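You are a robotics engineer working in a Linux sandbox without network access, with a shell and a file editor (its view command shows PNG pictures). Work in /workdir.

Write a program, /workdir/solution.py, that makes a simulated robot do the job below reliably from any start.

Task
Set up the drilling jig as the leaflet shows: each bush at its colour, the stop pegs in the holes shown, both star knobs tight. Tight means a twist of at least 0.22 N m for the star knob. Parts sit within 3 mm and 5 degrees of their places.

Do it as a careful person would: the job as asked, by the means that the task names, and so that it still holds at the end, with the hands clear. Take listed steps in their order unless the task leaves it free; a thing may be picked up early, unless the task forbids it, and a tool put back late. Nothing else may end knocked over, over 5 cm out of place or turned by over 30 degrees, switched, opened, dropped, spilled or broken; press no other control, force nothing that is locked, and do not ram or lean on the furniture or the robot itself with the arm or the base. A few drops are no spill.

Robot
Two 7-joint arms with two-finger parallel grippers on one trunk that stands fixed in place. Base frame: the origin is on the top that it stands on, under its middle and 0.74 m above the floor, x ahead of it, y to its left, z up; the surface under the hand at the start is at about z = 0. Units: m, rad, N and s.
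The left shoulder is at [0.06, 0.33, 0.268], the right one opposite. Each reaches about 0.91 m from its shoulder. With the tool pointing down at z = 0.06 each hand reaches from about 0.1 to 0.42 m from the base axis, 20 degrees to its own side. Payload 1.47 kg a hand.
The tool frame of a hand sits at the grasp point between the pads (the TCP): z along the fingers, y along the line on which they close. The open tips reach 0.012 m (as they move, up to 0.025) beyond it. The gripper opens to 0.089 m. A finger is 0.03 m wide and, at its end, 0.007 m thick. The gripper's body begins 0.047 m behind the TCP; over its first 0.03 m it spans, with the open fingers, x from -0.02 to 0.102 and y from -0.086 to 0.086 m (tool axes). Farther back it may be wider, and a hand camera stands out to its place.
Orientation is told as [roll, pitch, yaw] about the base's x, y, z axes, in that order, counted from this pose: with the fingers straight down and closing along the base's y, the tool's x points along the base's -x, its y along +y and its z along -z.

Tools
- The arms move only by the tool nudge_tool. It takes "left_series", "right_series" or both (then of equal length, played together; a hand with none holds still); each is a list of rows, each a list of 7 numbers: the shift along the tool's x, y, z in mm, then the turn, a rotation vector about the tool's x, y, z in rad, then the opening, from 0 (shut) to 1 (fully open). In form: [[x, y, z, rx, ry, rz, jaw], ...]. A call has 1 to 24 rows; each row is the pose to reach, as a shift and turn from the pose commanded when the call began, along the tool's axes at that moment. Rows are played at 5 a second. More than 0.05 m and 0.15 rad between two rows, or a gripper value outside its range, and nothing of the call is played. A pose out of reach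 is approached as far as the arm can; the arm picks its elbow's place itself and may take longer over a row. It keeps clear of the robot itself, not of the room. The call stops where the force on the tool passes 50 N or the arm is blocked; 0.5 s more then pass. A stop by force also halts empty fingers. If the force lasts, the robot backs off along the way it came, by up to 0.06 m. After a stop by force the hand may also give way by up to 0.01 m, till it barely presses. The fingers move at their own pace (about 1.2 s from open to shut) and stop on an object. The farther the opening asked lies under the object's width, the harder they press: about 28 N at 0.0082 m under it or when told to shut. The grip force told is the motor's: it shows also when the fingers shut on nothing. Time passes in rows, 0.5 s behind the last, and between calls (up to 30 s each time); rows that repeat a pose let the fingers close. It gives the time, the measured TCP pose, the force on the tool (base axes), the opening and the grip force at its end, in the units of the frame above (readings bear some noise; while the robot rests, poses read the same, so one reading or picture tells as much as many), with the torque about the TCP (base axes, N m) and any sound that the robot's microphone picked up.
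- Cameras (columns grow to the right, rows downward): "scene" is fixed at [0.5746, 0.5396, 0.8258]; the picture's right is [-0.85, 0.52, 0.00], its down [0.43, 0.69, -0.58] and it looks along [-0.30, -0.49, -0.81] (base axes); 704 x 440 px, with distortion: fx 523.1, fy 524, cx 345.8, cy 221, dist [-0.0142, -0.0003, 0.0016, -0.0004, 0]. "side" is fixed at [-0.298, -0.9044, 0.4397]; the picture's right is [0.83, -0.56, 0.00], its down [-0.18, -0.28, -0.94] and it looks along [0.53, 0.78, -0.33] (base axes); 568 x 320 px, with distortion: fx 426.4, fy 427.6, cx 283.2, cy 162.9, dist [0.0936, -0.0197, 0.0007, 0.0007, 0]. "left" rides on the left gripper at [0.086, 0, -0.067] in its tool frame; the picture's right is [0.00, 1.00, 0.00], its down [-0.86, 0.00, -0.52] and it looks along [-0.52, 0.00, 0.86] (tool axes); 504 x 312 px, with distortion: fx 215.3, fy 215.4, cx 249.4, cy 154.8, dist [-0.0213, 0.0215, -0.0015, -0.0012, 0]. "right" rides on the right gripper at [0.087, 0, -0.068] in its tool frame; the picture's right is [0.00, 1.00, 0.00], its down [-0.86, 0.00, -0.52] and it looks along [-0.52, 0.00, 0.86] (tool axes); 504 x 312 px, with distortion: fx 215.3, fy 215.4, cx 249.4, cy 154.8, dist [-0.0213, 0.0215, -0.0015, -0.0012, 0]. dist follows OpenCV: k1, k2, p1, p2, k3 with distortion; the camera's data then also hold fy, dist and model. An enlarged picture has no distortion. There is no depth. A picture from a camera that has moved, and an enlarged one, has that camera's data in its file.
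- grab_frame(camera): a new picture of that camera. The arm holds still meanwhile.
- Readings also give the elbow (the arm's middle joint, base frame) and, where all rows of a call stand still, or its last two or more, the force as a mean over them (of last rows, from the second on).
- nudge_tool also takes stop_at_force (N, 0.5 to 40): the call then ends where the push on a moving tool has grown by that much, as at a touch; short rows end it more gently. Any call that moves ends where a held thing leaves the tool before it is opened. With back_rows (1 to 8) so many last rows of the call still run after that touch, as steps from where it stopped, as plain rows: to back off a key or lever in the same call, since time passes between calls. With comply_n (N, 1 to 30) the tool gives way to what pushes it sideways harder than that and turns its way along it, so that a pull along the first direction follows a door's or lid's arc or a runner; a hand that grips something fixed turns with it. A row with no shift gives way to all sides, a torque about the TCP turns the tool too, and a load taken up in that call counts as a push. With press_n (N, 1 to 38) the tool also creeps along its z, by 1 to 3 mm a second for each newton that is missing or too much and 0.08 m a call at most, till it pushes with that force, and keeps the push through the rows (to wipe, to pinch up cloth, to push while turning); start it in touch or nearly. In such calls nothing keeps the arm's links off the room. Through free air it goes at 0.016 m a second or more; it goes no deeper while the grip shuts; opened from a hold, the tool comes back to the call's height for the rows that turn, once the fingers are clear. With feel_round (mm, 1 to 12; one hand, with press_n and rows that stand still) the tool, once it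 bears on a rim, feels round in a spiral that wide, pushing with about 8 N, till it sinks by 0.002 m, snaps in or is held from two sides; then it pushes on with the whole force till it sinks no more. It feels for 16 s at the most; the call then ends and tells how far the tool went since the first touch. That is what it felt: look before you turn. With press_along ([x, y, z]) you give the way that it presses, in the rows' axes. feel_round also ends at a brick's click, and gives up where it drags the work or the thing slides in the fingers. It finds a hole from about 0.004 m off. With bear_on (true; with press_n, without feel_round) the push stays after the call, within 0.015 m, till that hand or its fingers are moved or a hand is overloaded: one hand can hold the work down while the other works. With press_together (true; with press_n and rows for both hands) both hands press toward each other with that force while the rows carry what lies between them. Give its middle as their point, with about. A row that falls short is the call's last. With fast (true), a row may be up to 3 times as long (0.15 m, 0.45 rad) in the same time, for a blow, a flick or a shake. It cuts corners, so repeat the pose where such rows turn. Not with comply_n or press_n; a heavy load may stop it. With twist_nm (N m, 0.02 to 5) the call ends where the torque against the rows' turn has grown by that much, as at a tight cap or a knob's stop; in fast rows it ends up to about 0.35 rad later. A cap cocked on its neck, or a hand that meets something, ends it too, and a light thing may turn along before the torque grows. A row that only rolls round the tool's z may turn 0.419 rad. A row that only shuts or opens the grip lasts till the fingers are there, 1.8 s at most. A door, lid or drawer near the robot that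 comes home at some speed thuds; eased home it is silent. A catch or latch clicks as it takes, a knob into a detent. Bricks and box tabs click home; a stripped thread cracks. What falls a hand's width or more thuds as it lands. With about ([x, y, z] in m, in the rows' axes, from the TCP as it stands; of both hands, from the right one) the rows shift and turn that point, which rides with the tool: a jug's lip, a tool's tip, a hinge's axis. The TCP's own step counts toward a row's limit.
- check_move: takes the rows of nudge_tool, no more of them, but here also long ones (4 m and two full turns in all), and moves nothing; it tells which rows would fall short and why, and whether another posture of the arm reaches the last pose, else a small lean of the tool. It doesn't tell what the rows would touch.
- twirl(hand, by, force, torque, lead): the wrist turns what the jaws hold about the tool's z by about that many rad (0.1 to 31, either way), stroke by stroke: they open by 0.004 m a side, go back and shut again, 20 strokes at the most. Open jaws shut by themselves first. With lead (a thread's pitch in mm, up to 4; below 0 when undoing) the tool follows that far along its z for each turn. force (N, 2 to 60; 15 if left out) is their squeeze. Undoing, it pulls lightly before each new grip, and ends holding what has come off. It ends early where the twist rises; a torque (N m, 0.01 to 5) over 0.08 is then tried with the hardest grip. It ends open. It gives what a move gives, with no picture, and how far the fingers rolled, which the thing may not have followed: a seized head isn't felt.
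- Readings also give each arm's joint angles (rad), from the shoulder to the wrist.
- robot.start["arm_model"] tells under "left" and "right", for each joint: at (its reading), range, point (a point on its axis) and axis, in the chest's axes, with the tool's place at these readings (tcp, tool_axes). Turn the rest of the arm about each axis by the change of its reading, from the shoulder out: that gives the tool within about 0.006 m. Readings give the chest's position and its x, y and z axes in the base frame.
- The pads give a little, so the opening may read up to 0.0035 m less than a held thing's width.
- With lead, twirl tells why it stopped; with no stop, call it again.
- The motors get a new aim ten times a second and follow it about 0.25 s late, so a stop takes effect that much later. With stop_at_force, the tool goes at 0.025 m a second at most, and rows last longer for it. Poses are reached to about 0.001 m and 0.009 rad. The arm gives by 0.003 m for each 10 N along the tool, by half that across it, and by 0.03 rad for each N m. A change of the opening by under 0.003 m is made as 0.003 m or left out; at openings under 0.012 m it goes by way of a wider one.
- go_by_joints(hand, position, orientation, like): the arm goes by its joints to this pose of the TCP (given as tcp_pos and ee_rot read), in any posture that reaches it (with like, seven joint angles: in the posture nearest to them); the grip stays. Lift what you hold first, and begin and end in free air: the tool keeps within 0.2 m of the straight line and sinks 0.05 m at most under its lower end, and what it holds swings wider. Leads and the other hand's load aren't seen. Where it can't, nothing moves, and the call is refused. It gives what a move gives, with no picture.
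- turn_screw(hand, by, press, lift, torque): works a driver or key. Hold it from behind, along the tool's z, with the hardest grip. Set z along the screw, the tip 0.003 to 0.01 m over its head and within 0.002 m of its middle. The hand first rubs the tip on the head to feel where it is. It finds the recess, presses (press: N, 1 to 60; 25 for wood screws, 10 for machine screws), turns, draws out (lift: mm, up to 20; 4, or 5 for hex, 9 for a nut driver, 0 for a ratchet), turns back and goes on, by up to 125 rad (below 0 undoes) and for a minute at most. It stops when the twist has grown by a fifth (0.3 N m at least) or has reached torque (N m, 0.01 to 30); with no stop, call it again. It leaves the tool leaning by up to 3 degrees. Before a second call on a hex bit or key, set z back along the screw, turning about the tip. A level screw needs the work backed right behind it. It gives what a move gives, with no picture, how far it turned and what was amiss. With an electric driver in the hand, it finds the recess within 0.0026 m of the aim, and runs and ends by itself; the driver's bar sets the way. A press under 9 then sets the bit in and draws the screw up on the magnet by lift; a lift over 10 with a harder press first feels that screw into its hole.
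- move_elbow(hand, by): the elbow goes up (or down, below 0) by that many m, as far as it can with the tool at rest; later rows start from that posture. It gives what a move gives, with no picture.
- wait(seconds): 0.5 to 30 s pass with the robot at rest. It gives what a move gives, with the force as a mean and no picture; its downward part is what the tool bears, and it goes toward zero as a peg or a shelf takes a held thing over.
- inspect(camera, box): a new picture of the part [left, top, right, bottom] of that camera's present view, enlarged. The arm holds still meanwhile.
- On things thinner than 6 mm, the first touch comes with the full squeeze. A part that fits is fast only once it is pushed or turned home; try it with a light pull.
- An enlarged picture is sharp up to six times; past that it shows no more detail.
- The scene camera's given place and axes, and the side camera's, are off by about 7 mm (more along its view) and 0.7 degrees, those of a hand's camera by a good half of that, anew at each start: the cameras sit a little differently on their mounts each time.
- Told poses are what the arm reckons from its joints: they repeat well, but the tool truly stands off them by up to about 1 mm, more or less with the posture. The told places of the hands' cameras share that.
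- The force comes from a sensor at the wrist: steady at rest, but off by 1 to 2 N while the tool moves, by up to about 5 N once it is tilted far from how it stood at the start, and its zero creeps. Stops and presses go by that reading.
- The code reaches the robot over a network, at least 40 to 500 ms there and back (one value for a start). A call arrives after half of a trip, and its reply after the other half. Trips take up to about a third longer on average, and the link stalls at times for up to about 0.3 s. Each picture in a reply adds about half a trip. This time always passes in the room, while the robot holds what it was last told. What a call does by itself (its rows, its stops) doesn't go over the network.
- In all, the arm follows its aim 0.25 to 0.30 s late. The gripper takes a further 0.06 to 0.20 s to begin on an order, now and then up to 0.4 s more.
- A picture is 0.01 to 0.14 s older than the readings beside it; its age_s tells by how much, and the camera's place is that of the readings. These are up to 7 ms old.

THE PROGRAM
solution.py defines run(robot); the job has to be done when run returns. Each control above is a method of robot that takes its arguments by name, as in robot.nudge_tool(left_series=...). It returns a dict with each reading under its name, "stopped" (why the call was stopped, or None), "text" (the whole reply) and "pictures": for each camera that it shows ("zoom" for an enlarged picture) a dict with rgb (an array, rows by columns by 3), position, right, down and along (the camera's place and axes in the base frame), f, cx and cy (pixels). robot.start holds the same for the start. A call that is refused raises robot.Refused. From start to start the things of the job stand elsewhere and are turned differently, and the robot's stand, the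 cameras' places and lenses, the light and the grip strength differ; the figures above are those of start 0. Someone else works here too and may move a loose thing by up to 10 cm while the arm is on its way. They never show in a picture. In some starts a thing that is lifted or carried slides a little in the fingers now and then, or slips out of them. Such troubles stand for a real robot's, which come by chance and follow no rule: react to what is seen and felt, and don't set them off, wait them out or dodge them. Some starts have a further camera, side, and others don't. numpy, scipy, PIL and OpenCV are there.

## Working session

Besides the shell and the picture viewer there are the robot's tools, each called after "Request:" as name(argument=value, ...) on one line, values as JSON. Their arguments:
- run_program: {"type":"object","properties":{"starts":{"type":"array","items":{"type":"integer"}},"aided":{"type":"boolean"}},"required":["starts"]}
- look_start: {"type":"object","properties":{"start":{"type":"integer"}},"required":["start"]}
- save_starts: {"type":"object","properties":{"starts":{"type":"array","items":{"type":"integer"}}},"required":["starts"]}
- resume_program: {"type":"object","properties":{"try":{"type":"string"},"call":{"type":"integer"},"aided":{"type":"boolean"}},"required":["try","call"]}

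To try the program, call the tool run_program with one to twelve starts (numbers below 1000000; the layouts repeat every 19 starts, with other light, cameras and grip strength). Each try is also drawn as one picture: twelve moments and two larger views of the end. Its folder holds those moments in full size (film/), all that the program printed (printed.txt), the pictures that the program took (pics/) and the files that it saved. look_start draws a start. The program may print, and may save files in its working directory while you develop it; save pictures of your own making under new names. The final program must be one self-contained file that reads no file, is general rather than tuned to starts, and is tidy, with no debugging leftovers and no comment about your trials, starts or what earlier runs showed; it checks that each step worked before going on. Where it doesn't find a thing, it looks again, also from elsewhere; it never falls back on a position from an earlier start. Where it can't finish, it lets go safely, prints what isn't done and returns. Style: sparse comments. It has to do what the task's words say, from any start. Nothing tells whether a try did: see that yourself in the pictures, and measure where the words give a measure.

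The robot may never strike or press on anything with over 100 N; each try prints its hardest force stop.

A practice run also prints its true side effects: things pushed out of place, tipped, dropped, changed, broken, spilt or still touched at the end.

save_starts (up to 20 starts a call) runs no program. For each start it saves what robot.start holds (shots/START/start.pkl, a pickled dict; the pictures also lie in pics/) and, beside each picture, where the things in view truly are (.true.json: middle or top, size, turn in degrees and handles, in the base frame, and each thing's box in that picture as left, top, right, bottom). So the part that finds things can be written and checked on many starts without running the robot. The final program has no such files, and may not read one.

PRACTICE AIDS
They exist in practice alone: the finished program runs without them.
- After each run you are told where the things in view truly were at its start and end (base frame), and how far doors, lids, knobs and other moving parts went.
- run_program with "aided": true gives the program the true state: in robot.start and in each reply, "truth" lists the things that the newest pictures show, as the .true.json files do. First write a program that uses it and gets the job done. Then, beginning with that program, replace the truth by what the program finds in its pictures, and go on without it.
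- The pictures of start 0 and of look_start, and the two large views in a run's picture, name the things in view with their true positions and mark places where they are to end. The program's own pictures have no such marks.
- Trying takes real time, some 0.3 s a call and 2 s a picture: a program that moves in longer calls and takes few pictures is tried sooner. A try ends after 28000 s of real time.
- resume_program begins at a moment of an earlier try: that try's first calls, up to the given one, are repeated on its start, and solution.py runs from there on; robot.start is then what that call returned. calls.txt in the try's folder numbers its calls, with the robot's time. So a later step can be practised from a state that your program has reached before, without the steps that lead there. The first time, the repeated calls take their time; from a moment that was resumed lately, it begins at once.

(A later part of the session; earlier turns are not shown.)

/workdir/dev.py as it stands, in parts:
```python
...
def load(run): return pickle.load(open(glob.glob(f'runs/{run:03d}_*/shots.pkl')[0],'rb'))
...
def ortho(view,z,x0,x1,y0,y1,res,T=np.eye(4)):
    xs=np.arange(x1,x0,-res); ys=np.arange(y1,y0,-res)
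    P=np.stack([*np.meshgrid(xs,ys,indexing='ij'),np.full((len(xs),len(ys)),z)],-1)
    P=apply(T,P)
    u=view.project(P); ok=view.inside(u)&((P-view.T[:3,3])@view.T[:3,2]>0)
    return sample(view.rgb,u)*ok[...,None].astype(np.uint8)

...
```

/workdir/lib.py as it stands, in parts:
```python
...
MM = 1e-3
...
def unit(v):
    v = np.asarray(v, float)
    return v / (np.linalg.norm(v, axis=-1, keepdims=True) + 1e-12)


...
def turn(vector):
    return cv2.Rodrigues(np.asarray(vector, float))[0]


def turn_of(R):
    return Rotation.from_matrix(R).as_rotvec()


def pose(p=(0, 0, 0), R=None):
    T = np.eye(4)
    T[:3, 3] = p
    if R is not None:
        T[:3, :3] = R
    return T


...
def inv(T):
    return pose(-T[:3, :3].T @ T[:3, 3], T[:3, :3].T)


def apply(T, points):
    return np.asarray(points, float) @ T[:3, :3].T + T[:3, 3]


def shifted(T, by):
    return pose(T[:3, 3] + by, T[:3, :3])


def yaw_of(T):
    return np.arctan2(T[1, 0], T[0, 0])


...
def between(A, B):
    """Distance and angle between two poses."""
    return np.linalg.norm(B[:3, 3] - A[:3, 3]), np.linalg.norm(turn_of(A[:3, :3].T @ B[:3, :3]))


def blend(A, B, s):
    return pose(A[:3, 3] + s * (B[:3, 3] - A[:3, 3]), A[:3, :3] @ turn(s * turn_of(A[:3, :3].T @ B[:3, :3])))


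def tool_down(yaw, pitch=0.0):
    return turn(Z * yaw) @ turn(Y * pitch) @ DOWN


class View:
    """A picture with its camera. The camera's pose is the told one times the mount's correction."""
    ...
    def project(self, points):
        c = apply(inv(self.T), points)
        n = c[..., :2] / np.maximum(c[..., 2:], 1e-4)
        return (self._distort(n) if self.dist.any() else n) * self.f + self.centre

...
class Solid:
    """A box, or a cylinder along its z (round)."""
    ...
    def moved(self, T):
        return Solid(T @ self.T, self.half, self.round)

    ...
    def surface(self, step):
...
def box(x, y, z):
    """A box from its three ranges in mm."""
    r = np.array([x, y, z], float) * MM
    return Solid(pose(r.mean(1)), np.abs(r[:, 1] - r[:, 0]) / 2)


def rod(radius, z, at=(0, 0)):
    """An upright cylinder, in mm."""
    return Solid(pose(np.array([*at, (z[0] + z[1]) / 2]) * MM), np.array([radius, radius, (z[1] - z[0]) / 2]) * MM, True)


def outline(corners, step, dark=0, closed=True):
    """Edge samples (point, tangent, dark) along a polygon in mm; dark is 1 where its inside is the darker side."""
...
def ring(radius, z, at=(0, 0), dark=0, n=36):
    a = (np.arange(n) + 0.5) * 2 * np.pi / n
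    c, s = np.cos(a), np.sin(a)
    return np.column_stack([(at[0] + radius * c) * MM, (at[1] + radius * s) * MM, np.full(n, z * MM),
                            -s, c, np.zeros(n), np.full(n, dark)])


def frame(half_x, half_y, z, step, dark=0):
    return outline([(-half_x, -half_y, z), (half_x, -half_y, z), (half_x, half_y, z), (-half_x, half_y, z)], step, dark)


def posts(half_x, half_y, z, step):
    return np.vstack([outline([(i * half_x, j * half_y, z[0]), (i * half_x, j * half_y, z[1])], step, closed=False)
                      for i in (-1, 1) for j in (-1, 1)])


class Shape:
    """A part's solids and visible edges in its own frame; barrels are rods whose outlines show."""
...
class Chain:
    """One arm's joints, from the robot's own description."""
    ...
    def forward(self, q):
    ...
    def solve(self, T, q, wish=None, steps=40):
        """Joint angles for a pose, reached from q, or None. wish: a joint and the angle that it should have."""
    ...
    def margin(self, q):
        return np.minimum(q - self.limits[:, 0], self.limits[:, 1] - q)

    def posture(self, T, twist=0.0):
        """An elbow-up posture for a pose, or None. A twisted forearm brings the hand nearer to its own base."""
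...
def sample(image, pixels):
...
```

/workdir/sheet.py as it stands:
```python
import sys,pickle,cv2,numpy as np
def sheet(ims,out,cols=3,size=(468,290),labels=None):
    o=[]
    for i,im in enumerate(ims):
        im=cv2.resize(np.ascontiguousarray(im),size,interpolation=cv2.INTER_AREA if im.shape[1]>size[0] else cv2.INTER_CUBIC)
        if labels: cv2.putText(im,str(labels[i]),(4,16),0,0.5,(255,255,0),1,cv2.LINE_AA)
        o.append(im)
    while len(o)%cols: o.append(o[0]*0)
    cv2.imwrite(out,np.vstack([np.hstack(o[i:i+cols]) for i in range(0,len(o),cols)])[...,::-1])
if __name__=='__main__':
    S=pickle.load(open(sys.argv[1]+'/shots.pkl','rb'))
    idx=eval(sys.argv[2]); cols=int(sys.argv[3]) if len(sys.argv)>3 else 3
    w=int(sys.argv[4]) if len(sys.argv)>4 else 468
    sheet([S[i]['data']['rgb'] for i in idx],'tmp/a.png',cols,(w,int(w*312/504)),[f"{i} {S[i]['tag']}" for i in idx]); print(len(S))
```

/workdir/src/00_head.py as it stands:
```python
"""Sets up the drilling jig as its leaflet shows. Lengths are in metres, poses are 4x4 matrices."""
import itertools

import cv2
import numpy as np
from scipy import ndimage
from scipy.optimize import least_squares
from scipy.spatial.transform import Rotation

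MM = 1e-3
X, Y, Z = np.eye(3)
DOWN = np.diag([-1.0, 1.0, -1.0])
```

```bash
cd /workdir; grep -v '^move\|^grip' runs/005_start1/log.txt | sed 's/right hand would fall short//; s/no clear posture reaches the last pose from here/NOPOST/' | cut -c1-230; python3 sheet.py runs/005_start1 "[0,1,2,3,4,7,8,9]" 3
```

```text
want [ 0.8067 -0.517  -0.      2.5456  0.      1.1129  0.8072]
jgo right err [-0.6 -0.2  0.5] [-0.004  -0.003  -0.0036] q [ 0.778 -0.513  0.028  2.543  0.016  1.117  0.792] None
want [ 0.1464 -0.936   0.0013  2.679   0.8983  1.3489  1.5297]
jgo left err [0.0723 0.4    0.1526] [ 0.0018 -0.001  -0.0043] q [ 0.126 -0.935  0.014  2.677  0.909  1.361  1.525] None
want [ 0.1464 -0.936   0.0013  2.679   0.8983  1.3489  1.5297]
jgo left err [0.0086 0.5    0.2297] [ 0.0005 -0.001  -0.0037] q [ 0.126 -0.934  0.014  2.677  0.908  1.36   1.524] None
want [-0.283  -0.8046  0.      2.4901 -0.      1.4561 -0.2834]
jgo left err [ 0.  -0.4 -0.1] [-0.002  -0.003   0.0004] q [-0.286 -0.801  0.     2.487  0.     1.459 -0.284] None
want [-0.9083 -0.5692 -0.      2.6402  0.0001  1.0705 -0.0003]
jgo right err [ 0.1897  0.4406 -0.3   ] [ 0.003 -0.    -0.002] q [-0.915 -0.569  0.003  2.639  0.007  1.072 -0.009] None
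std 0 0.2 every row is in reach
std 0 0.15 : row 3 (row 3: joint 2, 4 at its end (1 is at the shoulder); short by 0.046 m and 0.0 rad; another posture of the arm reaches the last pose)
std 0 0.12 : row 2, 3 (row 2: the arm would meet the robot's body; short by 0.006 m and 0.0 rad; NOPOST; it does with the tool turned by [0.035, 0.262, 0.0] rad about the base axes)
std 0 0.093 : row 2, 3 (row 2: the arm would meet the robot's body; short by 0.036 m and 0.0 rad; NOPOST)
std 0.3 0.2 every row is in reach
std 0.3 0.15 every row is in reach
std 0.3 0.12 every row is in reach
std 0.3 0.093 : row 3 (row 3: the arm would meet the robot's body; short by 0.079 m and 0.0 rad; NOPOST; it does with the tool turned by [0.314, -0.401, -0.157] rad about the base axes)
std 0.6 0.2 every row is in reach
std 0.6 0.15 every row is in reach
std 0.6 0.12 every row is in reach
std 0.6 0.093 : row 3 (row 3: the arm would meet the robot's body; short by 0.075 m and 0.0 rad; NOPOST)
want None
want None
want None
want None
want None
want None
want [ 0.0024 -0.4795 -0.6588  2.5484  2.8017 -1.01   -2.6471]
jgo right err [-0.0839  0.1429 -0.3   ] [-0.002  0.    -0.002] q [ 0.065 -0.503 -0.695  2.552  2.77  -1.023 -2.602] None
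tw 2.8 0 0 0.15 every row is in reach
tw 2.8 0 0 0.12 : row 2 (row 2: the arm would meet the robot's body; short by 0.046 m and 0.0 rad; NOPOST; it does with the tool turned by [0.035, 0.262, 0.0] rad about the base axes)
tw 2.8 0 0 0.105 : row 1, 2 (row 1: the arm would meet the robot's body; short by 0.023 m and 0.0 rad; NOPOST; it does with the tool turned by [0.209, 0.157, 0.0] rad about the base axes)
tw 2.8 0 0 0.093 : row 1, 2 (row 1: the arm would meet the robot's body; short by 0.043 m and 0.0 rad; NOPOST)
tw 2.8 0 0.25 0.15 every row is in reach
tw 2.8 0 0.25 0.12 every row is in reach
tw 2.8 0 0.25 0.105 every row is in reach
tw 2.8 0 0.25 0.093 : row 1, 2 (row 1: the arm would meet the robot's body; short by 0.01 m and 0.017 rad; NOPOST)
want None
want None
want None
10
```

View /workdir/tmp/a.png

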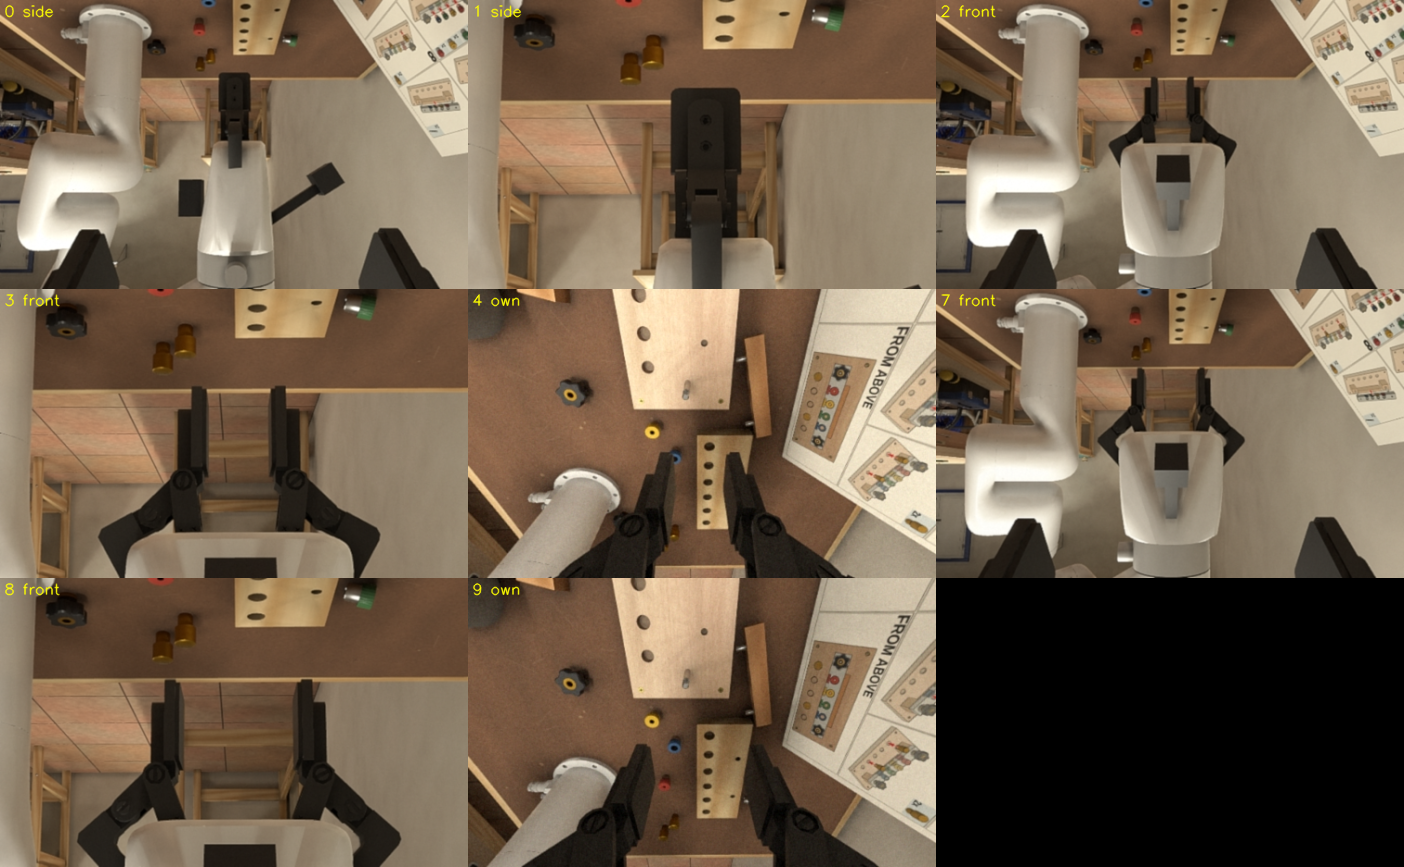

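```bash
cd /workdir; cat > t4.py <<'EOF'
from dev import *
S=load(5); ims=[]
def plane(s,ax,r0,r1,z0,z1,res):
    v=View(s['data']); T=s['T']['right']
    a=np.arange(r0,r1,res); z=np.arange(z0,z1,res); A,Zz=np.meshgrid(a,z)
    P=np.zeros(A.shape+(3,)); P[...,ax]=A; P[...,2]=Zz
    im=sample(v.rgb,v.project(apply(T,P*MM))); im=(255*(im/255.)**0.6).astype(np.uint8).copy()
    for g in range(int(np.ceil(r0/20))*20,int(r1),20):
        x=int((g-r0)/res); im[:,x]=im[:,x]*0.5+[0,120,0]; cv2.putText(im,str(g),(x,10),0,0.35,(0,0,255))
    for g in range(int(np.ceil(z0/20))*20,int(z1),20):
        y=int((g-z0)/res); im[y]=im[y]*0.5+[0,120,0]; cv2.putText(im,str(g),(0,y),0,0.35,(0,0,255))
    return im
a=plane(S[0],0,-90,130,-170,40,0.4); b=plane(S[2],1,-90,90,-170,40,0.4); c=plane(S[3],1,-5,90,-65,40,0.2)
cv2.imwrite('tmp/a.png',np.hstack([a,b,c])[...,::-1]); print(S[3]['gap'])
EOF
python3 t4.py
```

```text
{'left': 0.0887, 'right': 0.0301}
```

View /workdir/tmp/a.png

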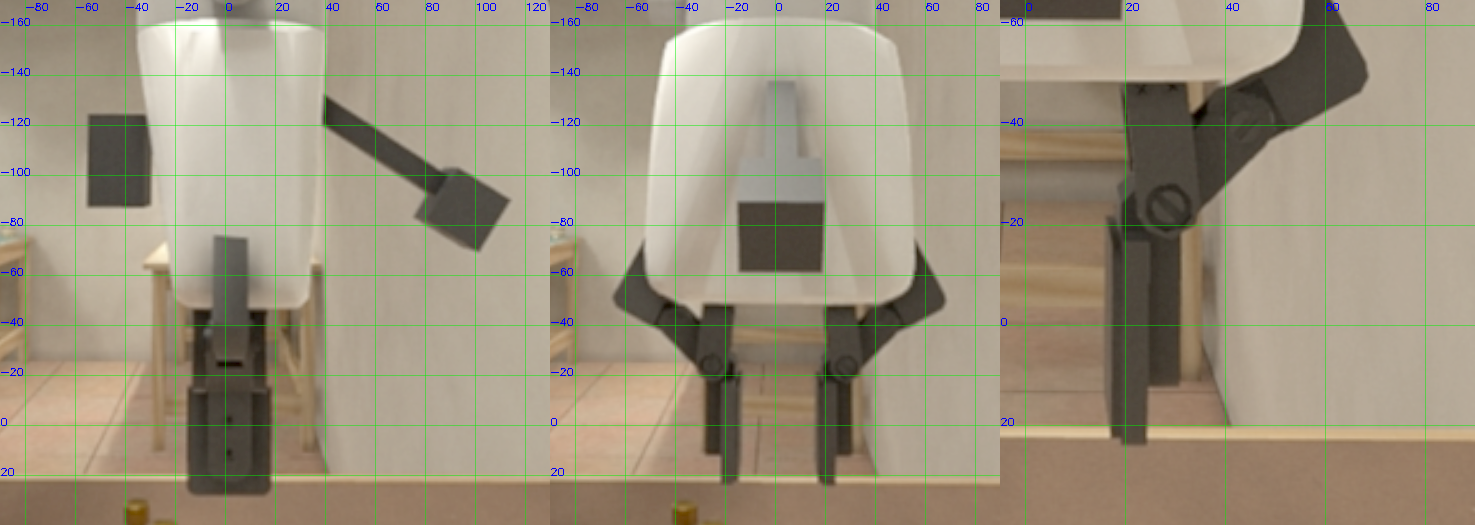

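```bash
cd /workdir
cat > t5.py <<'EOF'
from dev import *
ims=[]
for i in range(19):
    s=pickle.load(open(f'shots/{i}/start.pkl','rb'))
    o=ortho(View(s['pictures']['scene']),0,-0.3,0.9,-1.0,1.1,0.006).copy()
    for g in np.arange(-0.2,0.9,0.2): o[int((0.9-g)/.006),::3]=255
    for g in np.arange(-0.8,1.1,0.2): o[::3,int((1.1-g)/.006)]=255
    o[int(0.9/.006)]=(255,0,0); o[:,int(1.1/.006)]=(255,0,0)
    ims.append(o)
sheet(ims,'tmp/a.png',4,(350,200),list(range(19)))
EOF
python3 t5.py
```

```text
(no output)
```

View /workdir/tmp/a.png

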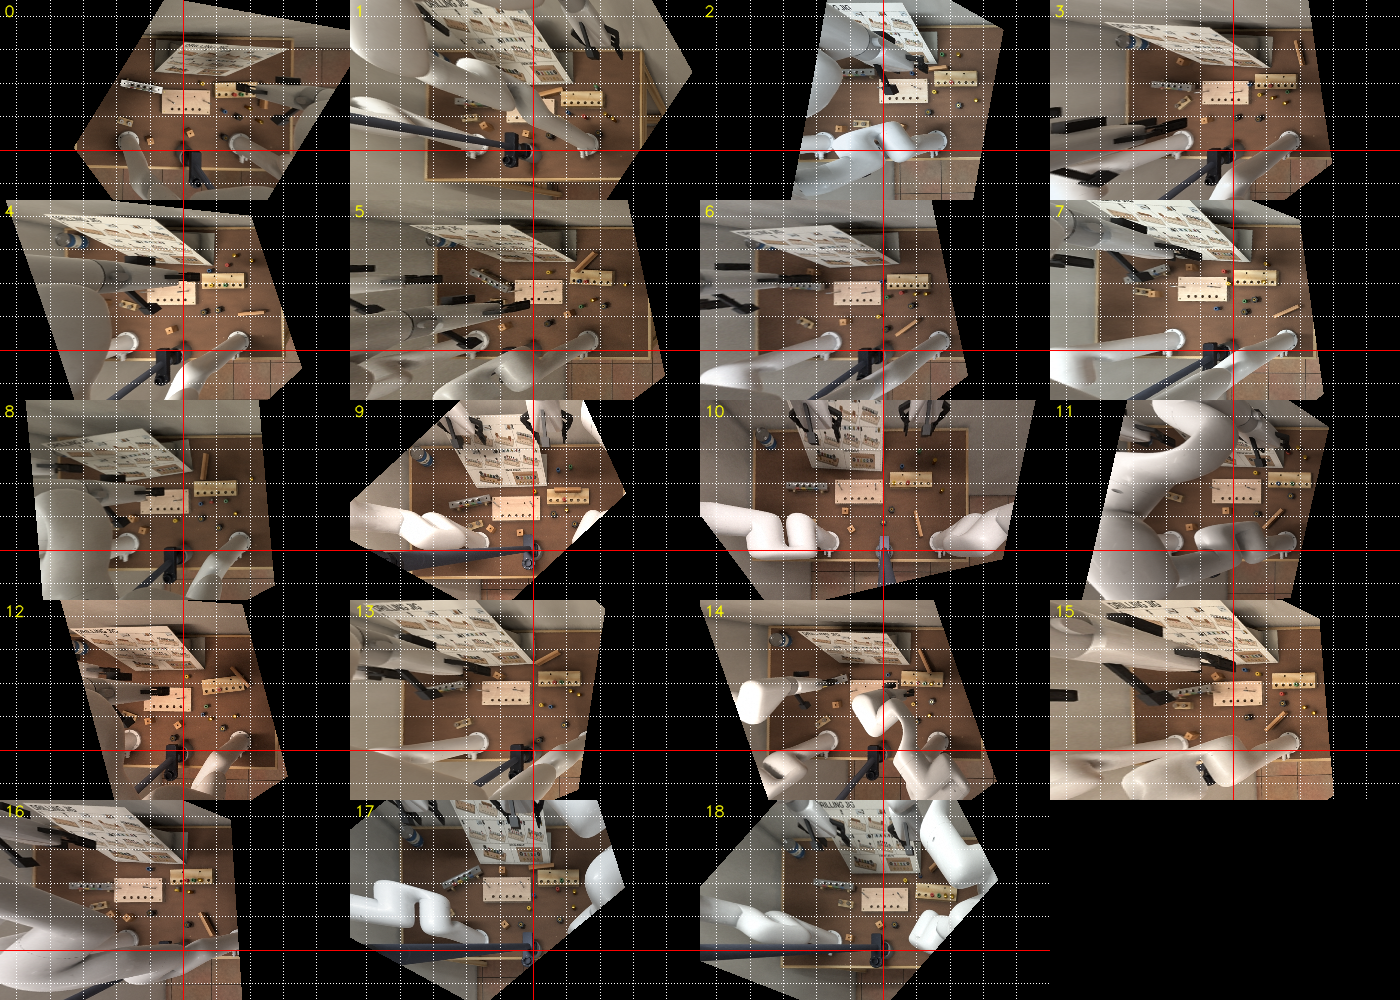

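```bash
cd /workdir
cat > src/14_parts.py <<'EOF'
# ---------------------------------------------------------------- the parts, in mm; z is up as assembled

PLATE_TOP, BAR_TOP, STUD_TOP = 18.0, 62.0, 72.0
STUDS = [(10, 100), (10, -100)]
PEG_HOLES = [(-42, y) for y in (80, 40, 0, -40, -80)]
BUSH_HOLES = [(0, y) for y in (54, 18, -18, -54)]
HOLDER_HOLES = [(-24, y) for y in range(-100, 101, 40)]
BORES = {'red': 2.9, 'yellow': 3.9, 'green': 4.95, 'blue': 5.95}


def star(radius, lobe, z):
    a = np.arange(72) * np.pi / 36
    r = radius + lobe * np.cos(6 * a)
    return outline(np.column_stack([r * np.cos(a), r * np.sin(a), np.full(72, z)]), 99)


def bush_shape(bore):
    head, shank = rod(11, (13.5, 26.1)), rod(7.8, (0, 13.5))
    return Shape([rod(10.5, (13.5, 26.5)), head, shank],
                 [ring(10.5, 26.5), ring(bore, 26.5, dark=1), ring(11, 13.7), ring(7.7, 0, n=24), ring(bore, 0, n=24)],
                 [head, shank])


def peg_shape():
    head, shank = rod(11, (14, 32)), rod(7.8, (0, 14))
    return Shape([head, shank], [ring(11, 32, n=48), ring(11, 14), ring(7.5, 0, n=24)], [head, shank])


def fence_shape():
    pins = [rod(3.8, (0, 13), (0, y)) for y in (-50, 50)]
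    ends = [outline([(-9, y, 13), (9, y, 13), (9, y, 37), (-9, y, 37)], 1.5) for y in (-75, 75)]
    sides = [outline([(x, -75, z), (x, 75, z)], 4, closed=False) for x in (-9, 9) for z in (13, 37)]
    return Shape([box((-9, 9), (-75, 75), (13, 37))] + pins, ends + sides, pins)


SHAPES = {
    'plate': Shape([box((-70, 70), (-140, 140), (0, PLATE_TOP))] + [rod(4, (PLATE_TOP, STUD_TOP), s) for s in STUDS],
                   [frame(70.1, 140.1, PLATE_TOP, 6, -1)] + [ring(8.1, PLATE_TOP, h, 1, 24) for h in PEG_HOLES]
                   + [ring(4.0, PLATE_TOP, (32, y), 1, 16) for y in (-50, 50)]),
    'holder': Shape([box((-44, 44), (-122, 122), (0, 22))],
                    [frame(44, 122, 22, 6, -1)] + [ring(8.5, 22, h, 1, 12) for h in HOLDER_HOLES]),
    'fence': fence_shape(),
    'riser': Shape([box((-18, 18), (-18, 18), (0, 30))],
                   [frame(18, 18, 30, 2), ring(4.5, 30, dark=1), frame(18, 18, 0, 5), posts(18, 18, (0, 30), 5),
                    ring(4.5, 0, dark=1)]),
    'bar': Shape([box((-19, 19), (-120, 120), (0, 14))],
                 [frame(19, 120, 14, 4)] + [ring(8.2, 14, h) for h in BUSH_HOLES]
                 + [ring(4.5, 14, (0, y), n=20) for y in (-100, 100)]),
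    'washer': Shape([rod(12, (0, 2.5))], [ring(12, 2.5, n=48), ring(4.3, 2.5)]),
    'knob': Shape([rod(17, (12, 25)), rod(8, (0, 12))],
                  [ring(8.1, 25, dark=-1), ring(4.25, 25, dark=1), star(17.4, 1.9, 24.4)]),
    'peg': peg_shape(),
    **{colour: bush_shape(bore) for colour, bore in BORES.items()},
}


class Thing:
    def __init__(self, kind, T, score=1.0):
        self.kind, self.T, self.score = kind, T, score
        self.shape = SHAPES[kind]
        self.fitted = False

    def solids(self, T=None):
        own = [rod(20, (12, 25)), rod(8, (0, 12))] if self.kind == 'knob' else self.shape.solids
        return [s.moved(self.T if T is None else T) for s in own]

    @property
    def middle(self):
        return apply(self.T, self.shape.solids[0].T[:3, 3])


# ---------------------------------------------------------------- the robot's hand

FULL_GAP = 0.0888


def tip_reach(gap):
    """How far the fingertips reach beyond the TCP; the fingers swing on a link."""
    return np.sqrt(0.055 ** 2 - (gap / 2 - 0.009) ** 2) - 0.0299


def finger_solids(gap):
    h, tip = gap / 2 / MM, tip_reach(gap) / MM
    parts = [((-16, 16), (h, h + 7), (tip - 42, tip)), ((-9, 9), (h + 6, h + 13), (tip - 45, tip - 10)),
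             ((-16, 16), (h, h + 21), (tip - 70, tip - 42)), ((-9, 9), (h + 20, h + 34), (tip - 80, tip - 53)),
             ((-9, 9), (h + 33, min(h + 52, 87)), (tip - 95, tip - 63))]
    return [box(x, side * np.array(y), z) for x, y, z in parts for side in (-1, 1)]


HAND_BODY = [box((-24, 33), (-55, 55), (-87, -47)), box((-38, 39), (-55, 55), (-165, -87)),
             box((-58, -30), (-28, 28), (-126, -86)), box((75, 114), (-15, 15), (-104, -66)),
             box((38, 80), (-7, 7), (-132, -96))]
HAND_POINTS = np.vstack([s.surface(0.011) for s in HAND_BODY])
CAMERA = pose((0.086, 0, -0.067), turn(Y * -0.5431) @ turn(Z * np.pi / 2))


@functools.lru_cache(maxsize=None)
def finger_points(gap_mm):
    return np.vstack([s.surface(0.004 if i < 4 else 0.008) for i, s in enumerate(finger_solids(gap_mm * MM))])


def clearance(points, solids, cap=0.05):
    """The least distance from points to solids, told up to cap."""
    low, high = points.min(0), points.max(0)
    middle, radius = (low + high) / 2, np.linalg.norm(high - low) / 2
    for s in solids:
        if s.distance(middle) - radius < cap:
            cap = min(cap, s.distance(points).min())
    return cap
EOF
sed -i 's/^import itertools/import functools\nimport itertools/' src/00_head.py
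cat > src/22_arm.py <<'EOF'
# ---------------------------------------------------------------- moving and looking

class Trouble(Exception):
    """A step that did not work."""


def subdivide(start, poses, step=0.045, swing=0.135):
    out = []
    for end in poses:
        distance, angle = between(start, end)
        n = max(1, int(np.ceil(max(distance / step, angle / swing))))
        out += [blend(start, end, (i + 1) / n) for i in range(n)]
        start = end
    return out


class Arm:
    def __init__(self, robot, state, side):
        self.robot, self.state, self.side = robot, state, side
        chest = pose(state['chest position'], np.array(state['chest axes']).T)
        self.chain = Chain(state['arm_model'][side], chest)
        self.base = self.chain.base
        self.lens = state['pictures'][side]
        self.camera = inv(self.T) @ View(self.lens).told
        self.mount = np.eye(4)
        self.opening = FULL_GAP
        self.held = self.grasp = None

    @property
    def T(self):
        angles = self.state[self.side + '_ee_rot']
        return pose(self.state[self.side + '_tcp_pos'], Rotation.from_euler('xyz', angles).as_matrix() @ DOWN)

    @property
    def q(self):
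        return np.array(self.state[self.side + '_joint angles'])

    @property
    def gap(self):
        return self.state[self.side + '_finger_gap']

    @property
    def force(self):
        return np.array(self.state[self.side + '_contact_force'])

    def call(self, name, **arguments):
        try:
            reply = getattr(self.robot, name)(**arguments)
        except self.robot.Refused as refusal:
            raise Trouble(f'{name} was refused: {refusal}')
        self.state.update({k: v for k, v in reply.items() if k != 'pictures'})
        return reply

    def rows(self, poses):
        back, jaw = inv(self.T), float(np.clip(self.opening / FULL_GAP, 0, 1))
        steps = [back @ T for T in poses]
        return {self.side + '_series': [[*map(float, D[:3, 3] / MM), *map(float, turn_of(D[:3, :3])), jaw] for D in steps]}

    def follow(self, poses, step=0.045, **options):
        """Goes through the poses on straight lines. Returns why it was stopped, or None."""
        rest = subdivide(self.T, poses, step)
        while rest:
            n = max(1, min(next((i for i, T in enumerate(rest) if between(self.T, T)[1] > 2.6), 24), 24))
            stopped = self.call('nudge_tool', **self.rows(rest[:n]), **options)['stopped']
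            rest = rest[n:]
            if stopped or (rest and between(self.T, rest[0])[0] > step + 0.02):
                return stopped or 'fell short'
            rest = subdivide(self.T, rest[:1], step + 0.004, 0.145) + rest[1:]
        return None

    def settle(self, T, within=0.2 * MM):
        for _ in range(4):
            distance, angle = between(self.T, T)
            if distance < within and angle < 12 * within:
                break
            self.follow([T])

    def set_gap(self, gap):
        self.opening = gap
        self.call('nudge_tool', **self.rows([self.T] * 2))

    def reaches(self, poses):
        """Asks the robot whether it can follow these poses from where it stands."""
        if len(poses) > 24:
            poses = [poses[i] for i in np.linspace(0, len(poses) - 1, 24).round().astype(int)]
        try:
            return 'fall short' not in self.call('check_move', **self.rows(poses))['text']
        except Trouble:
            return False

    def go_by_joints(self, T, q):
        angles = Rotation.from_matrix(T[:3, :3] @ DOWN).as_euler('xyz')
        return self.call('go_by_joints', hand=self.side, position=T[:3, 3].tolist(), orientation=angles.tolist(),
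                         like=[float(a) for a in q])['stopped']

    def polar(self, T):
        """A pose as seen from the arm's base: heading, radius, height, lean (2) and twist (0: camera outward)."""
        x, y, z = T[:3, 3] - self.base
        heading = np.arctan2(y, x)
        R = turn(-Z * heading) @ T[:3, :3]
        lean = unit(np.cross(-Z, R[:, 2])) * np.arccos(np.clip(-R[2, 2], -1, 1))
        return np.array([heading, np.hypot(x, y), z, *lean[:2], yaw_of(turn(-lean) @ R)])

    def from_polar(self, heading, radius, height, lean_x=0.0, lean_y=0.0, twist=0.0):
        R = turn(Z * heading)
        return pose(self.base + R @ [radius, 0, height], R @ turn([lean_x, lean_y, 0]) @ tool_down(np.pi + twist))

    def view_from(self, T):
        """The view that the camera would have at this tool pose."""
        view = View(self.lens, self.mount)
        view.told = T @ self.camera
        return view

    def look(self, points=None, most=6.0):
        """A picture, enlarged round the given points."""
        whole = self.view_from(self.T)
        size = np.array([whole.width, whole.height])
        if points is not None:
            pixels = np.clip(whole.project(points), 0, size)
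            half = size / 2 * np.clip((np.ptp(pixels, axis=0) / size).max(), 1 / most, 1)
            middle = np.clip((pixels.min(0) + pixels.max(0)) / 2, half, size - half)
        if points is None or half[0] > 0.47 * size[0]:
            data = self.call('grab_frame', camera=self.side)['pictures'][self.side]
        else:
            corners = [int(round(v)) for v in (*(middle - half), *(middle + half))]
            data = self.call('inspect', camera=self.side, box=corners)['pictures']['zoom']
        view = View(data, self.mount)
        view.tool = view.told @ inv(self.camera)
        view.screens = [s.moved(view.tool) for s in finger_solids(self.gap)]
        return view

    def links(self, q):
        """Points along the middle of the upper arm, forearm and wrist."""
        T, p, axes = self.chain.forward(q)
        over = p[6] - 0.11 * T[:3, 2]
        along = unit(axes[4] * np.sign(axes[4] @ (p[4] - p[3])))
        line = [p[1], p[2], p[3], p[4] - 0.25 * along, p[4], over, p[6]]
        return np.vstack([np.linspace(a, b, 5) for a, b in zip(line, line[1:])])
EOF
cat > src/24_room.py <<'EOF'
# ---------------------------------------------------------------- the room, and ways through it

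POLE = [rod(45, (0, 60)), box((-110, 60), (-32, 32), (45, 115)),
        Solid(pose((-0.105, 0, 0.45), turn(Y * -0.27)), (0.024, 0.024, 0.37), True)]
TABLE = box((-2000, 2000), (-2000, 2000), (-500, 0))


class Room:
    """What is known to stand on the bench, and the two arms."""

    def __init__(self, robot):
        state = dict(robot.start)
        self.arms = [Arm(robot, state, side) for side in ('left', 'right')]
        self.things, self.plate, self.leaflet, self.fixtures = [], None, None, []

    def other(self, arm):
        return self.arms[arm is self.arms[0]]

    def tall(self):
        """The leaflet and the walls; until they are found, wherever they may be."""
        if self.plate is None:
            return POLE + [box((620, 2000), (-2000, 2000), (0, 2000)), box((380, 800), (-700, 700), (0, 270))]
        walls = [box((385, 2000), (-2000, 2000), (0, 2000)), box((-2000, 2000), (660, 2000), (0, 2000)),
                 box((-2000, 2000), (-2000, -720), (0, 2000))]
        card = [box((110, 400), (-330, 330), (0, 270)).moved(self.plate.T)] if self.leaflet is None else \
            [s.moved(self.leaflet) for s in LEAFLET_SOLIDS]
        return POLE + card + [s.moved(self.plate.T) for s in walls]

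    def solids(self, without=()):
        held = [arm.held for arm in self.arms]
        low = [s for t in self.things if t not in without and t not in held for s in t.solids()]
        bases = [s.moved(pose(arm.base)) for arm in self.arms for s in (rod(66, (0, 30)), rod(56, (0, 330)))]
        return [TABLE] + self.tall() + self.fixtures + low + bases

    def hand_points(self, arm, gap=None, load=True):
        points = [HAND_POINTS, finger_points(round((arm.gap if gap is None else gap) / MM))]
        if load and arm.held:
            points += [s.surface(0.008) for s in arm.held.solids(arm.grasp)]
        return np.vstack(points)

    def arm_is_clear(self, arm, q):
        return clearance(arm.links(q)[5:], [TABLE] + self.tall()[3:], 0.07) > 0.062

    def route(self, arm, goal, then=(), margin=0.012):
        """Poses that lead to the goal and that the arm can follow on through the further ones; None if none do."""
        solids, points = self.solids(), self.hand_points(arm, max(arm.gap, arm.opening))[::2]
        a, b = arm.polar(arm.T), arm.polar(goal)
        allowed = min(margin, *(clearance(apply(T, points), solids) - 0.001 for T in (arm.T, goal)))
        twists = [a[5]] + [a[5] - np.sign(a[5]) * 2 * np.pi] * bool(abs(a[5]) > 2.0)
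        near = np.linalg.norm(goal[:3, 3] - arm.T[:3, 3]) < 0.12 and abs(a[5] - b[5]) < 1
        ways = [(0, None)] * bool(near) + [(z, r) for z in (0.15, 0.22, 0.33, 0.40) for r in (None, 0.3)]
        for (height, radius), twist in itertools.product(ways, twists):
            a[5] = twist
            stops = [a, b]
            if height:
                up, over = a.copy(), b.copy()
                up[2], over[2] = max(a[2], height), max(b[2], height)
                stops[1:1] = [up] + [np.r_[s[0], radius, s[2:]] for s in (up, over) if radius] + [over]
            poses = []
            for s, e in zip(stops, stops[1:]):
                n = int(np.ceil((np.abs(e - s) / [0.12, 0.04, 0.04, 0.12, 0.12, 0.12]).max() - 1e-6))
                poses += [arm.from_polar(*(s + (e - s) * (i + 1) / n)) for i in range(n)]
            poses = poses or [goal]
            if all(clearance(apply(T, points), solids) >= allowed for T in poses) and self.can_follow(arm, poses):
                if arm.reaches(poses + list(then)):
                    return poses
        return None

    def can_follow(self, arm, poses):
        q = arm.q
        for T in poses[1::2] + poses[-1:]:
            q = arm.chain.solve(T, q, (2, 0.8 * q[2]))
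            if q is None or arm.chain.margin(q).min() < -0.25 or not self.arm_is_clear(arm, q):
                return False
        return True

    def rest_pose(self, arm):
        return arm.from_polar(0.0, 0.22, 0.56)

    def park(self, arm):
        rest = self.rest_pose(arm)
        if between(arm.T, rest)[0] < 0.01:
            return
        if arm.T[2, 3] < 0.36:
            here = arm.polar(arm.T)
            here[1:5] = np.clip(here[1], 0.25, 0.55), 0.37, 0, 0
            poses = self.route(arm, arm.from_polar(*here))
            arm.follow(poses or [shifted(arm.T, Z * (0.37 - arm.T[2, 3]))])
        arm.go_by_joints(rest, arm.chain.posture(rest))

    def travel(self, arm, goal, then=(), alone=True):
        """Takes the hand to the goal through free air. False if there is no way."""
        if alone:
            self.park(self.other(arm))
        poses = self.route(arm, goal, then)
        if poses is None:
            return False
        stopped = arm.follow(poses)
        if stopped or between(arm.T, goal)[0] > 0.01:
            raise Trouble(f'the {arm.side} arm did not arrive ({stopped})')
        return True
EOF
cat > src/16_leaflet_geom.py <<'EOF'
LEAFLET_LEAN = np.radians(28.0)
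# The leaflet's frame lies at the middle of its lower edge; in SHEET, x runs up the sheet and y to its left.
SHEET = pose(R=turn(Y * (LEAFLET_LEAN - np.pi / 2)))
LEAFLET_SOLIDS = [box((0, 300), (-212, 212), (-10, 1)).moved(SHEET), box((60, 200), (-212, 212), (0, 110)),
                  box((115, 200), (-212, 212), (0, 215))]
EOF
cat > exp/trace.py <<'EOF'
import pickle, time
np.set_printoptions(precision=3, suppress=True, linewidth=220)
LOG = open('log.txt', 'a'); SHOTS = []; T0 = time.time(); NCALL = [0]
def log(*a):
    print(*a, file=LOG, flush=True)
_call = Arm.call
def call(self, name, **kw):
    t = time.time()
    try:
        r = _call(self, name, **kw)
    except Trouble as e:
        log('   !! refused', name, e); raise
    NCALL[0] += 1
    opts = {k: v for k, v in kw.items() if not k.endswith('series') and k not in ('position', 'orientation', 'like', 'hand', 'camera')}
    head = f'   #{NCALL[0]} {self.side[0]} {name} {time.time() - t:.1f}s'
    if name == 'check_move':
        if 'fall short' in r['text']: log(head, r['text'][17:200])
    elif name not in ('inspect', 'grab_frame'):
        known = ('time_s', 'left_', 'right_', 'chest', 'left joints', 'right joints')
        extra = ' | '.join(l for l in r['text'].split('\n') if not l.startswith(known))
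        log(head, f"t={r.get('time_s')}", len(kw.get(self.side + '_series', [])), opts or '', 'p', self.T[:3, 3] * 1e3, 'F', self.force, 'gap %.1f' % (self.gap * 1e3), 'q', self.q.round(2), extra)
    return r
Arm.call = call
_look = Arm.look
def look(self, *a, **k):
    v = _look(self, *a, **k)
    import sys
    f = sys._getframe(1)
    SHOTS.append(dict(tag=f'{f.f_back.f_code.co_name}.{f.f_code.co_name}', call=NCALL[0], hand=self.side, data=dict(rgb=v.rgb, position=v.told[:3, 3], right=v.told[:3, 0], down=v.told[:3, 1], along=v.told[:3, 2], f=v.f[0], fy=v.f[1], cx=v.centre[0], cy=v.centre[1], dist=v.dist),
                      T={self.side: v.tool}, gap={self.side: self.gap}, mount=self.mount.copy(), truth=self.state.get('truth')))
    log(f'   #{NCALL[0]} {self.side[0]} picture {len(SHOTS) - 1} {SHOTS[-1]["tag"]} zoom {v.f[0] / 215.3:.1f}')
    return v
Arm.look = look
def save_shots():
    pickle.dump(SHOTS, open('shots.pkl', 'wb')); log('real time', time.time() - T0, 'cpu', time.process_time())
EOF
cat > exp/e3.py <<'EOF'
def run(robot):
    room = Room(robot)
    try:
        for arm in room.arms:
            arm.follow([shifted(arm.T, Z * max(0.0, 0.37 - arm.T[2, 3]))])
        for arm in room.arms:
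            room.park(arm)
        for arm in room.arms:
            s = 1 if arm.side == 'left' else -1
            for (x, y, heading), tiles in [((0.27, 0.43, 0.5), [(0.17, 0.52), (0.5, 0.5)]), ((0.38, 0.3, 0), [(0.25, 0.3), (0.52, 0.3)]), ((0.3, 0.1, -0.75), [(0.14, 0.12), (0.4, 0.1)])]:
                R = tool_down(np.pi + s * heading, 0.45)
                T = pose(np.array([x, s * y, 0.43]) - R @ CAMERA[:3, 3], R)
                log(room.travel(arm, T))
                arm.look()
    finally:
        save_shots()
EOF
./mk exp/trace.py exp/e3.py; python3 -c "
from dev import *
print(CAMERA)"
```

```text
796 solution.py
[[ 0.    -0.856 -0.517  0.086]
 [ 1.     0.     0.     0.   ]
 [ 0.    -0.517  0.856 -0.067]
 [ 0.     0.     0.     1.   ]]
```

Request:
run_program(starts=[2])

```text
start 2: the program crashed; ended at 18 s after 12 calls; force stops 0; side effects: none; picture: runs/006_start2/film.png
truly, at the start (base frame, m): pinned fence middle [0.479, -0.336, 0.019], turned -84.0 degrees; red drill bush middle [0.398, -0.435, 0.022], turned -90.0 degrees; yellow drill bush middle [0.346, -0.332, 0.013], turned -51.0 degrees; green drill bush middle [0.562, -0.38, 0.013], turned -173.0 degrees; blue drill bush middle [0.455, -0.205, 0.013], turned -143.0 degrees; guide bar middle [0.461, 0.12, 0.027], turned -89.0 degrees; riser block middle [0.141, 0.214, 0.015], turned 175.0 degrees; wide washer middle [0.168, 0.128, 0.023], turned -92.0 degrees; brass stop peg middle [0.294, -0.573, 0.016], turned -177.0 degrees; riser block middle [0.146, -0.136, 0.015], turned -111.0 degrees; wide washer middle [0.167, 0.08, 0.023], turned -92.0 degrees; brass stop peg middle [0.559, -0.475, 0.016], turned 46.0 degrees; star knob middle [0.23, -0.295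, 0.013], turned -46.0 degrees; star knob middle [0.266, -0.47, 0.013], turned -43.0 degrees; leaflet middle [0.611, -0.133, 0.133], turned -90.0 degrees; bush holder middle [0.422, -0.455, 0.011], turned -90.0 degrees
truly, at the end (base frame, m): pinned fence middle [0.479, -0.336, 0.019], turned -84.0 degrees; red drill bush middle [0.398, -0.435, 0.022], turned -90.0 degrees; yellow drill bush middle [0.346, -0.332, 0.013], turned -51.0 degrees; green drill bush middle [0.562, -0.38, 0.013], turned -173.0 degrees; blue drill bush middle [0.455, -0.205, 0.013], turned -143.0 degrees; guide bar middle [0.461, 0.12, 0.027], turned -89.0 degrees; riser block middle [0.141, 0.214, 0.015], turned 175.0 degrees; wide washer middle [0.168, 0.128, 0.023], turned -92.0 degrees; brass stop peg middle [0.294, -0.573, 0.016], turned -177.0 degrees; riser block middle [0.146, -0.136, 0.015], turned -111.0 degrees; wide washer middle [0.167, 0.08, 0.023], turned -92.0 degrees; brass stop peg middle [0.559, -0.475, 0.016], turned 46.0 degrees; star knob middle [0.23, -0.295, 0.013], turned -46.0 degrees; star knob middle [0.266, -0.47, 0.013], turned -43.0 degrees; washer holder middle [0.167, 0.104, 0.013], turned -92.0 degrees; bar rest middle [0.461, 0.12, 0.01], turned -89.0 degrees
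Traceback (most recent call last):
  File "solution.py", line 793, in run
    log(room.travel(arm, T))
        ~~~~~~~~~~~^^^^^^^^
  File "solution.py", line 641, in travel
    raise Trouble(f'the {arm.side} arm did not arrive ({stopped})')
<run_path>.Trouble: the left arm did not arrive (stopped in row 6 (left hand): the arm was blocked (forearm on something outside); the commanded pose is now the measured one)
```

```bash
cd /workdir; cut -c1-220 runs/006_start2/log.txt; python3 -c "
from dev import *
fs=sorted(glob.glob('runs/006_start2/film/*'))
sheet([cv2.imread(f)[...,::-1] for f in (fs[5],fs[-1])],'tmp/a.png',2,(600,375))"
```

```text
   #1 l nudge_tool 0.7s t=1.1 2  p [385.1 -69.4 370.1] F [ 0.   0.1 -0.5] gap 88.8 q [ 0.84  0.14  0.06  1.46 -0.01  1.54 -2.25] 
   #2 r nudge_tool 0.5s t=2.0 1  p [ 348.8 -453.5  376.5] F [0.  0.1 0. ] gap 88.8 q [-0.97 -0.6   0.38  2.1   0.21  1.6   2.5 ] 
   #3 l go_by_joints 2.2s t=5.5 0  p [279.6 330.1 560.2] F [ 0.  -0.1  0.1] gap 88.8 q [ 0.   -0.5  -0.    1.48  0.    2.17  0.  ] 
   #4 r go_by_joints 2.5s t=9.2 0  p [ 279.6 -330.4  560.6] F [0.  0.3 0.1] gap 88.8 q [-0.02 -0.51  0.01  1.48  0.    2.17 -0.01] 
   #6 l nudge_tool 1.3s t=11.6 6  p [227.5 406.7 331.4] F [-0.1 -0.2  0.2] gap 88.8 q [-0.22 -1.52 -0.03  2.75 -0.15  1.47  0.25] 
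True
   #7 l picture 0 <module>.run zoom 1.0
   #9 l nudge_tool 1.1s t=14.1 5  p [331.8 298.8 332.6] F [-0.3  0.  -0.2] gap 88.8 q [ 0.08 -1.13  0.06  2.69  0.    1.14  0.11] 
True
   #10 l picture 1 <module>.run zoom 1.0
   #12 l nudge_tool 1.8s t=17.5 6  p [280.7 154.8 333.2] F [-0.2  0.  -0.1] gap 88.8 q [ 0.41 -1.13  0.17  2.68  0.22  1.13 -0.18] the left forearm leant on something, up to 28 N | stops so far: 1 | stopped in row 6 (lef
real time 12.451990842819214 cpu 0.474070807
```

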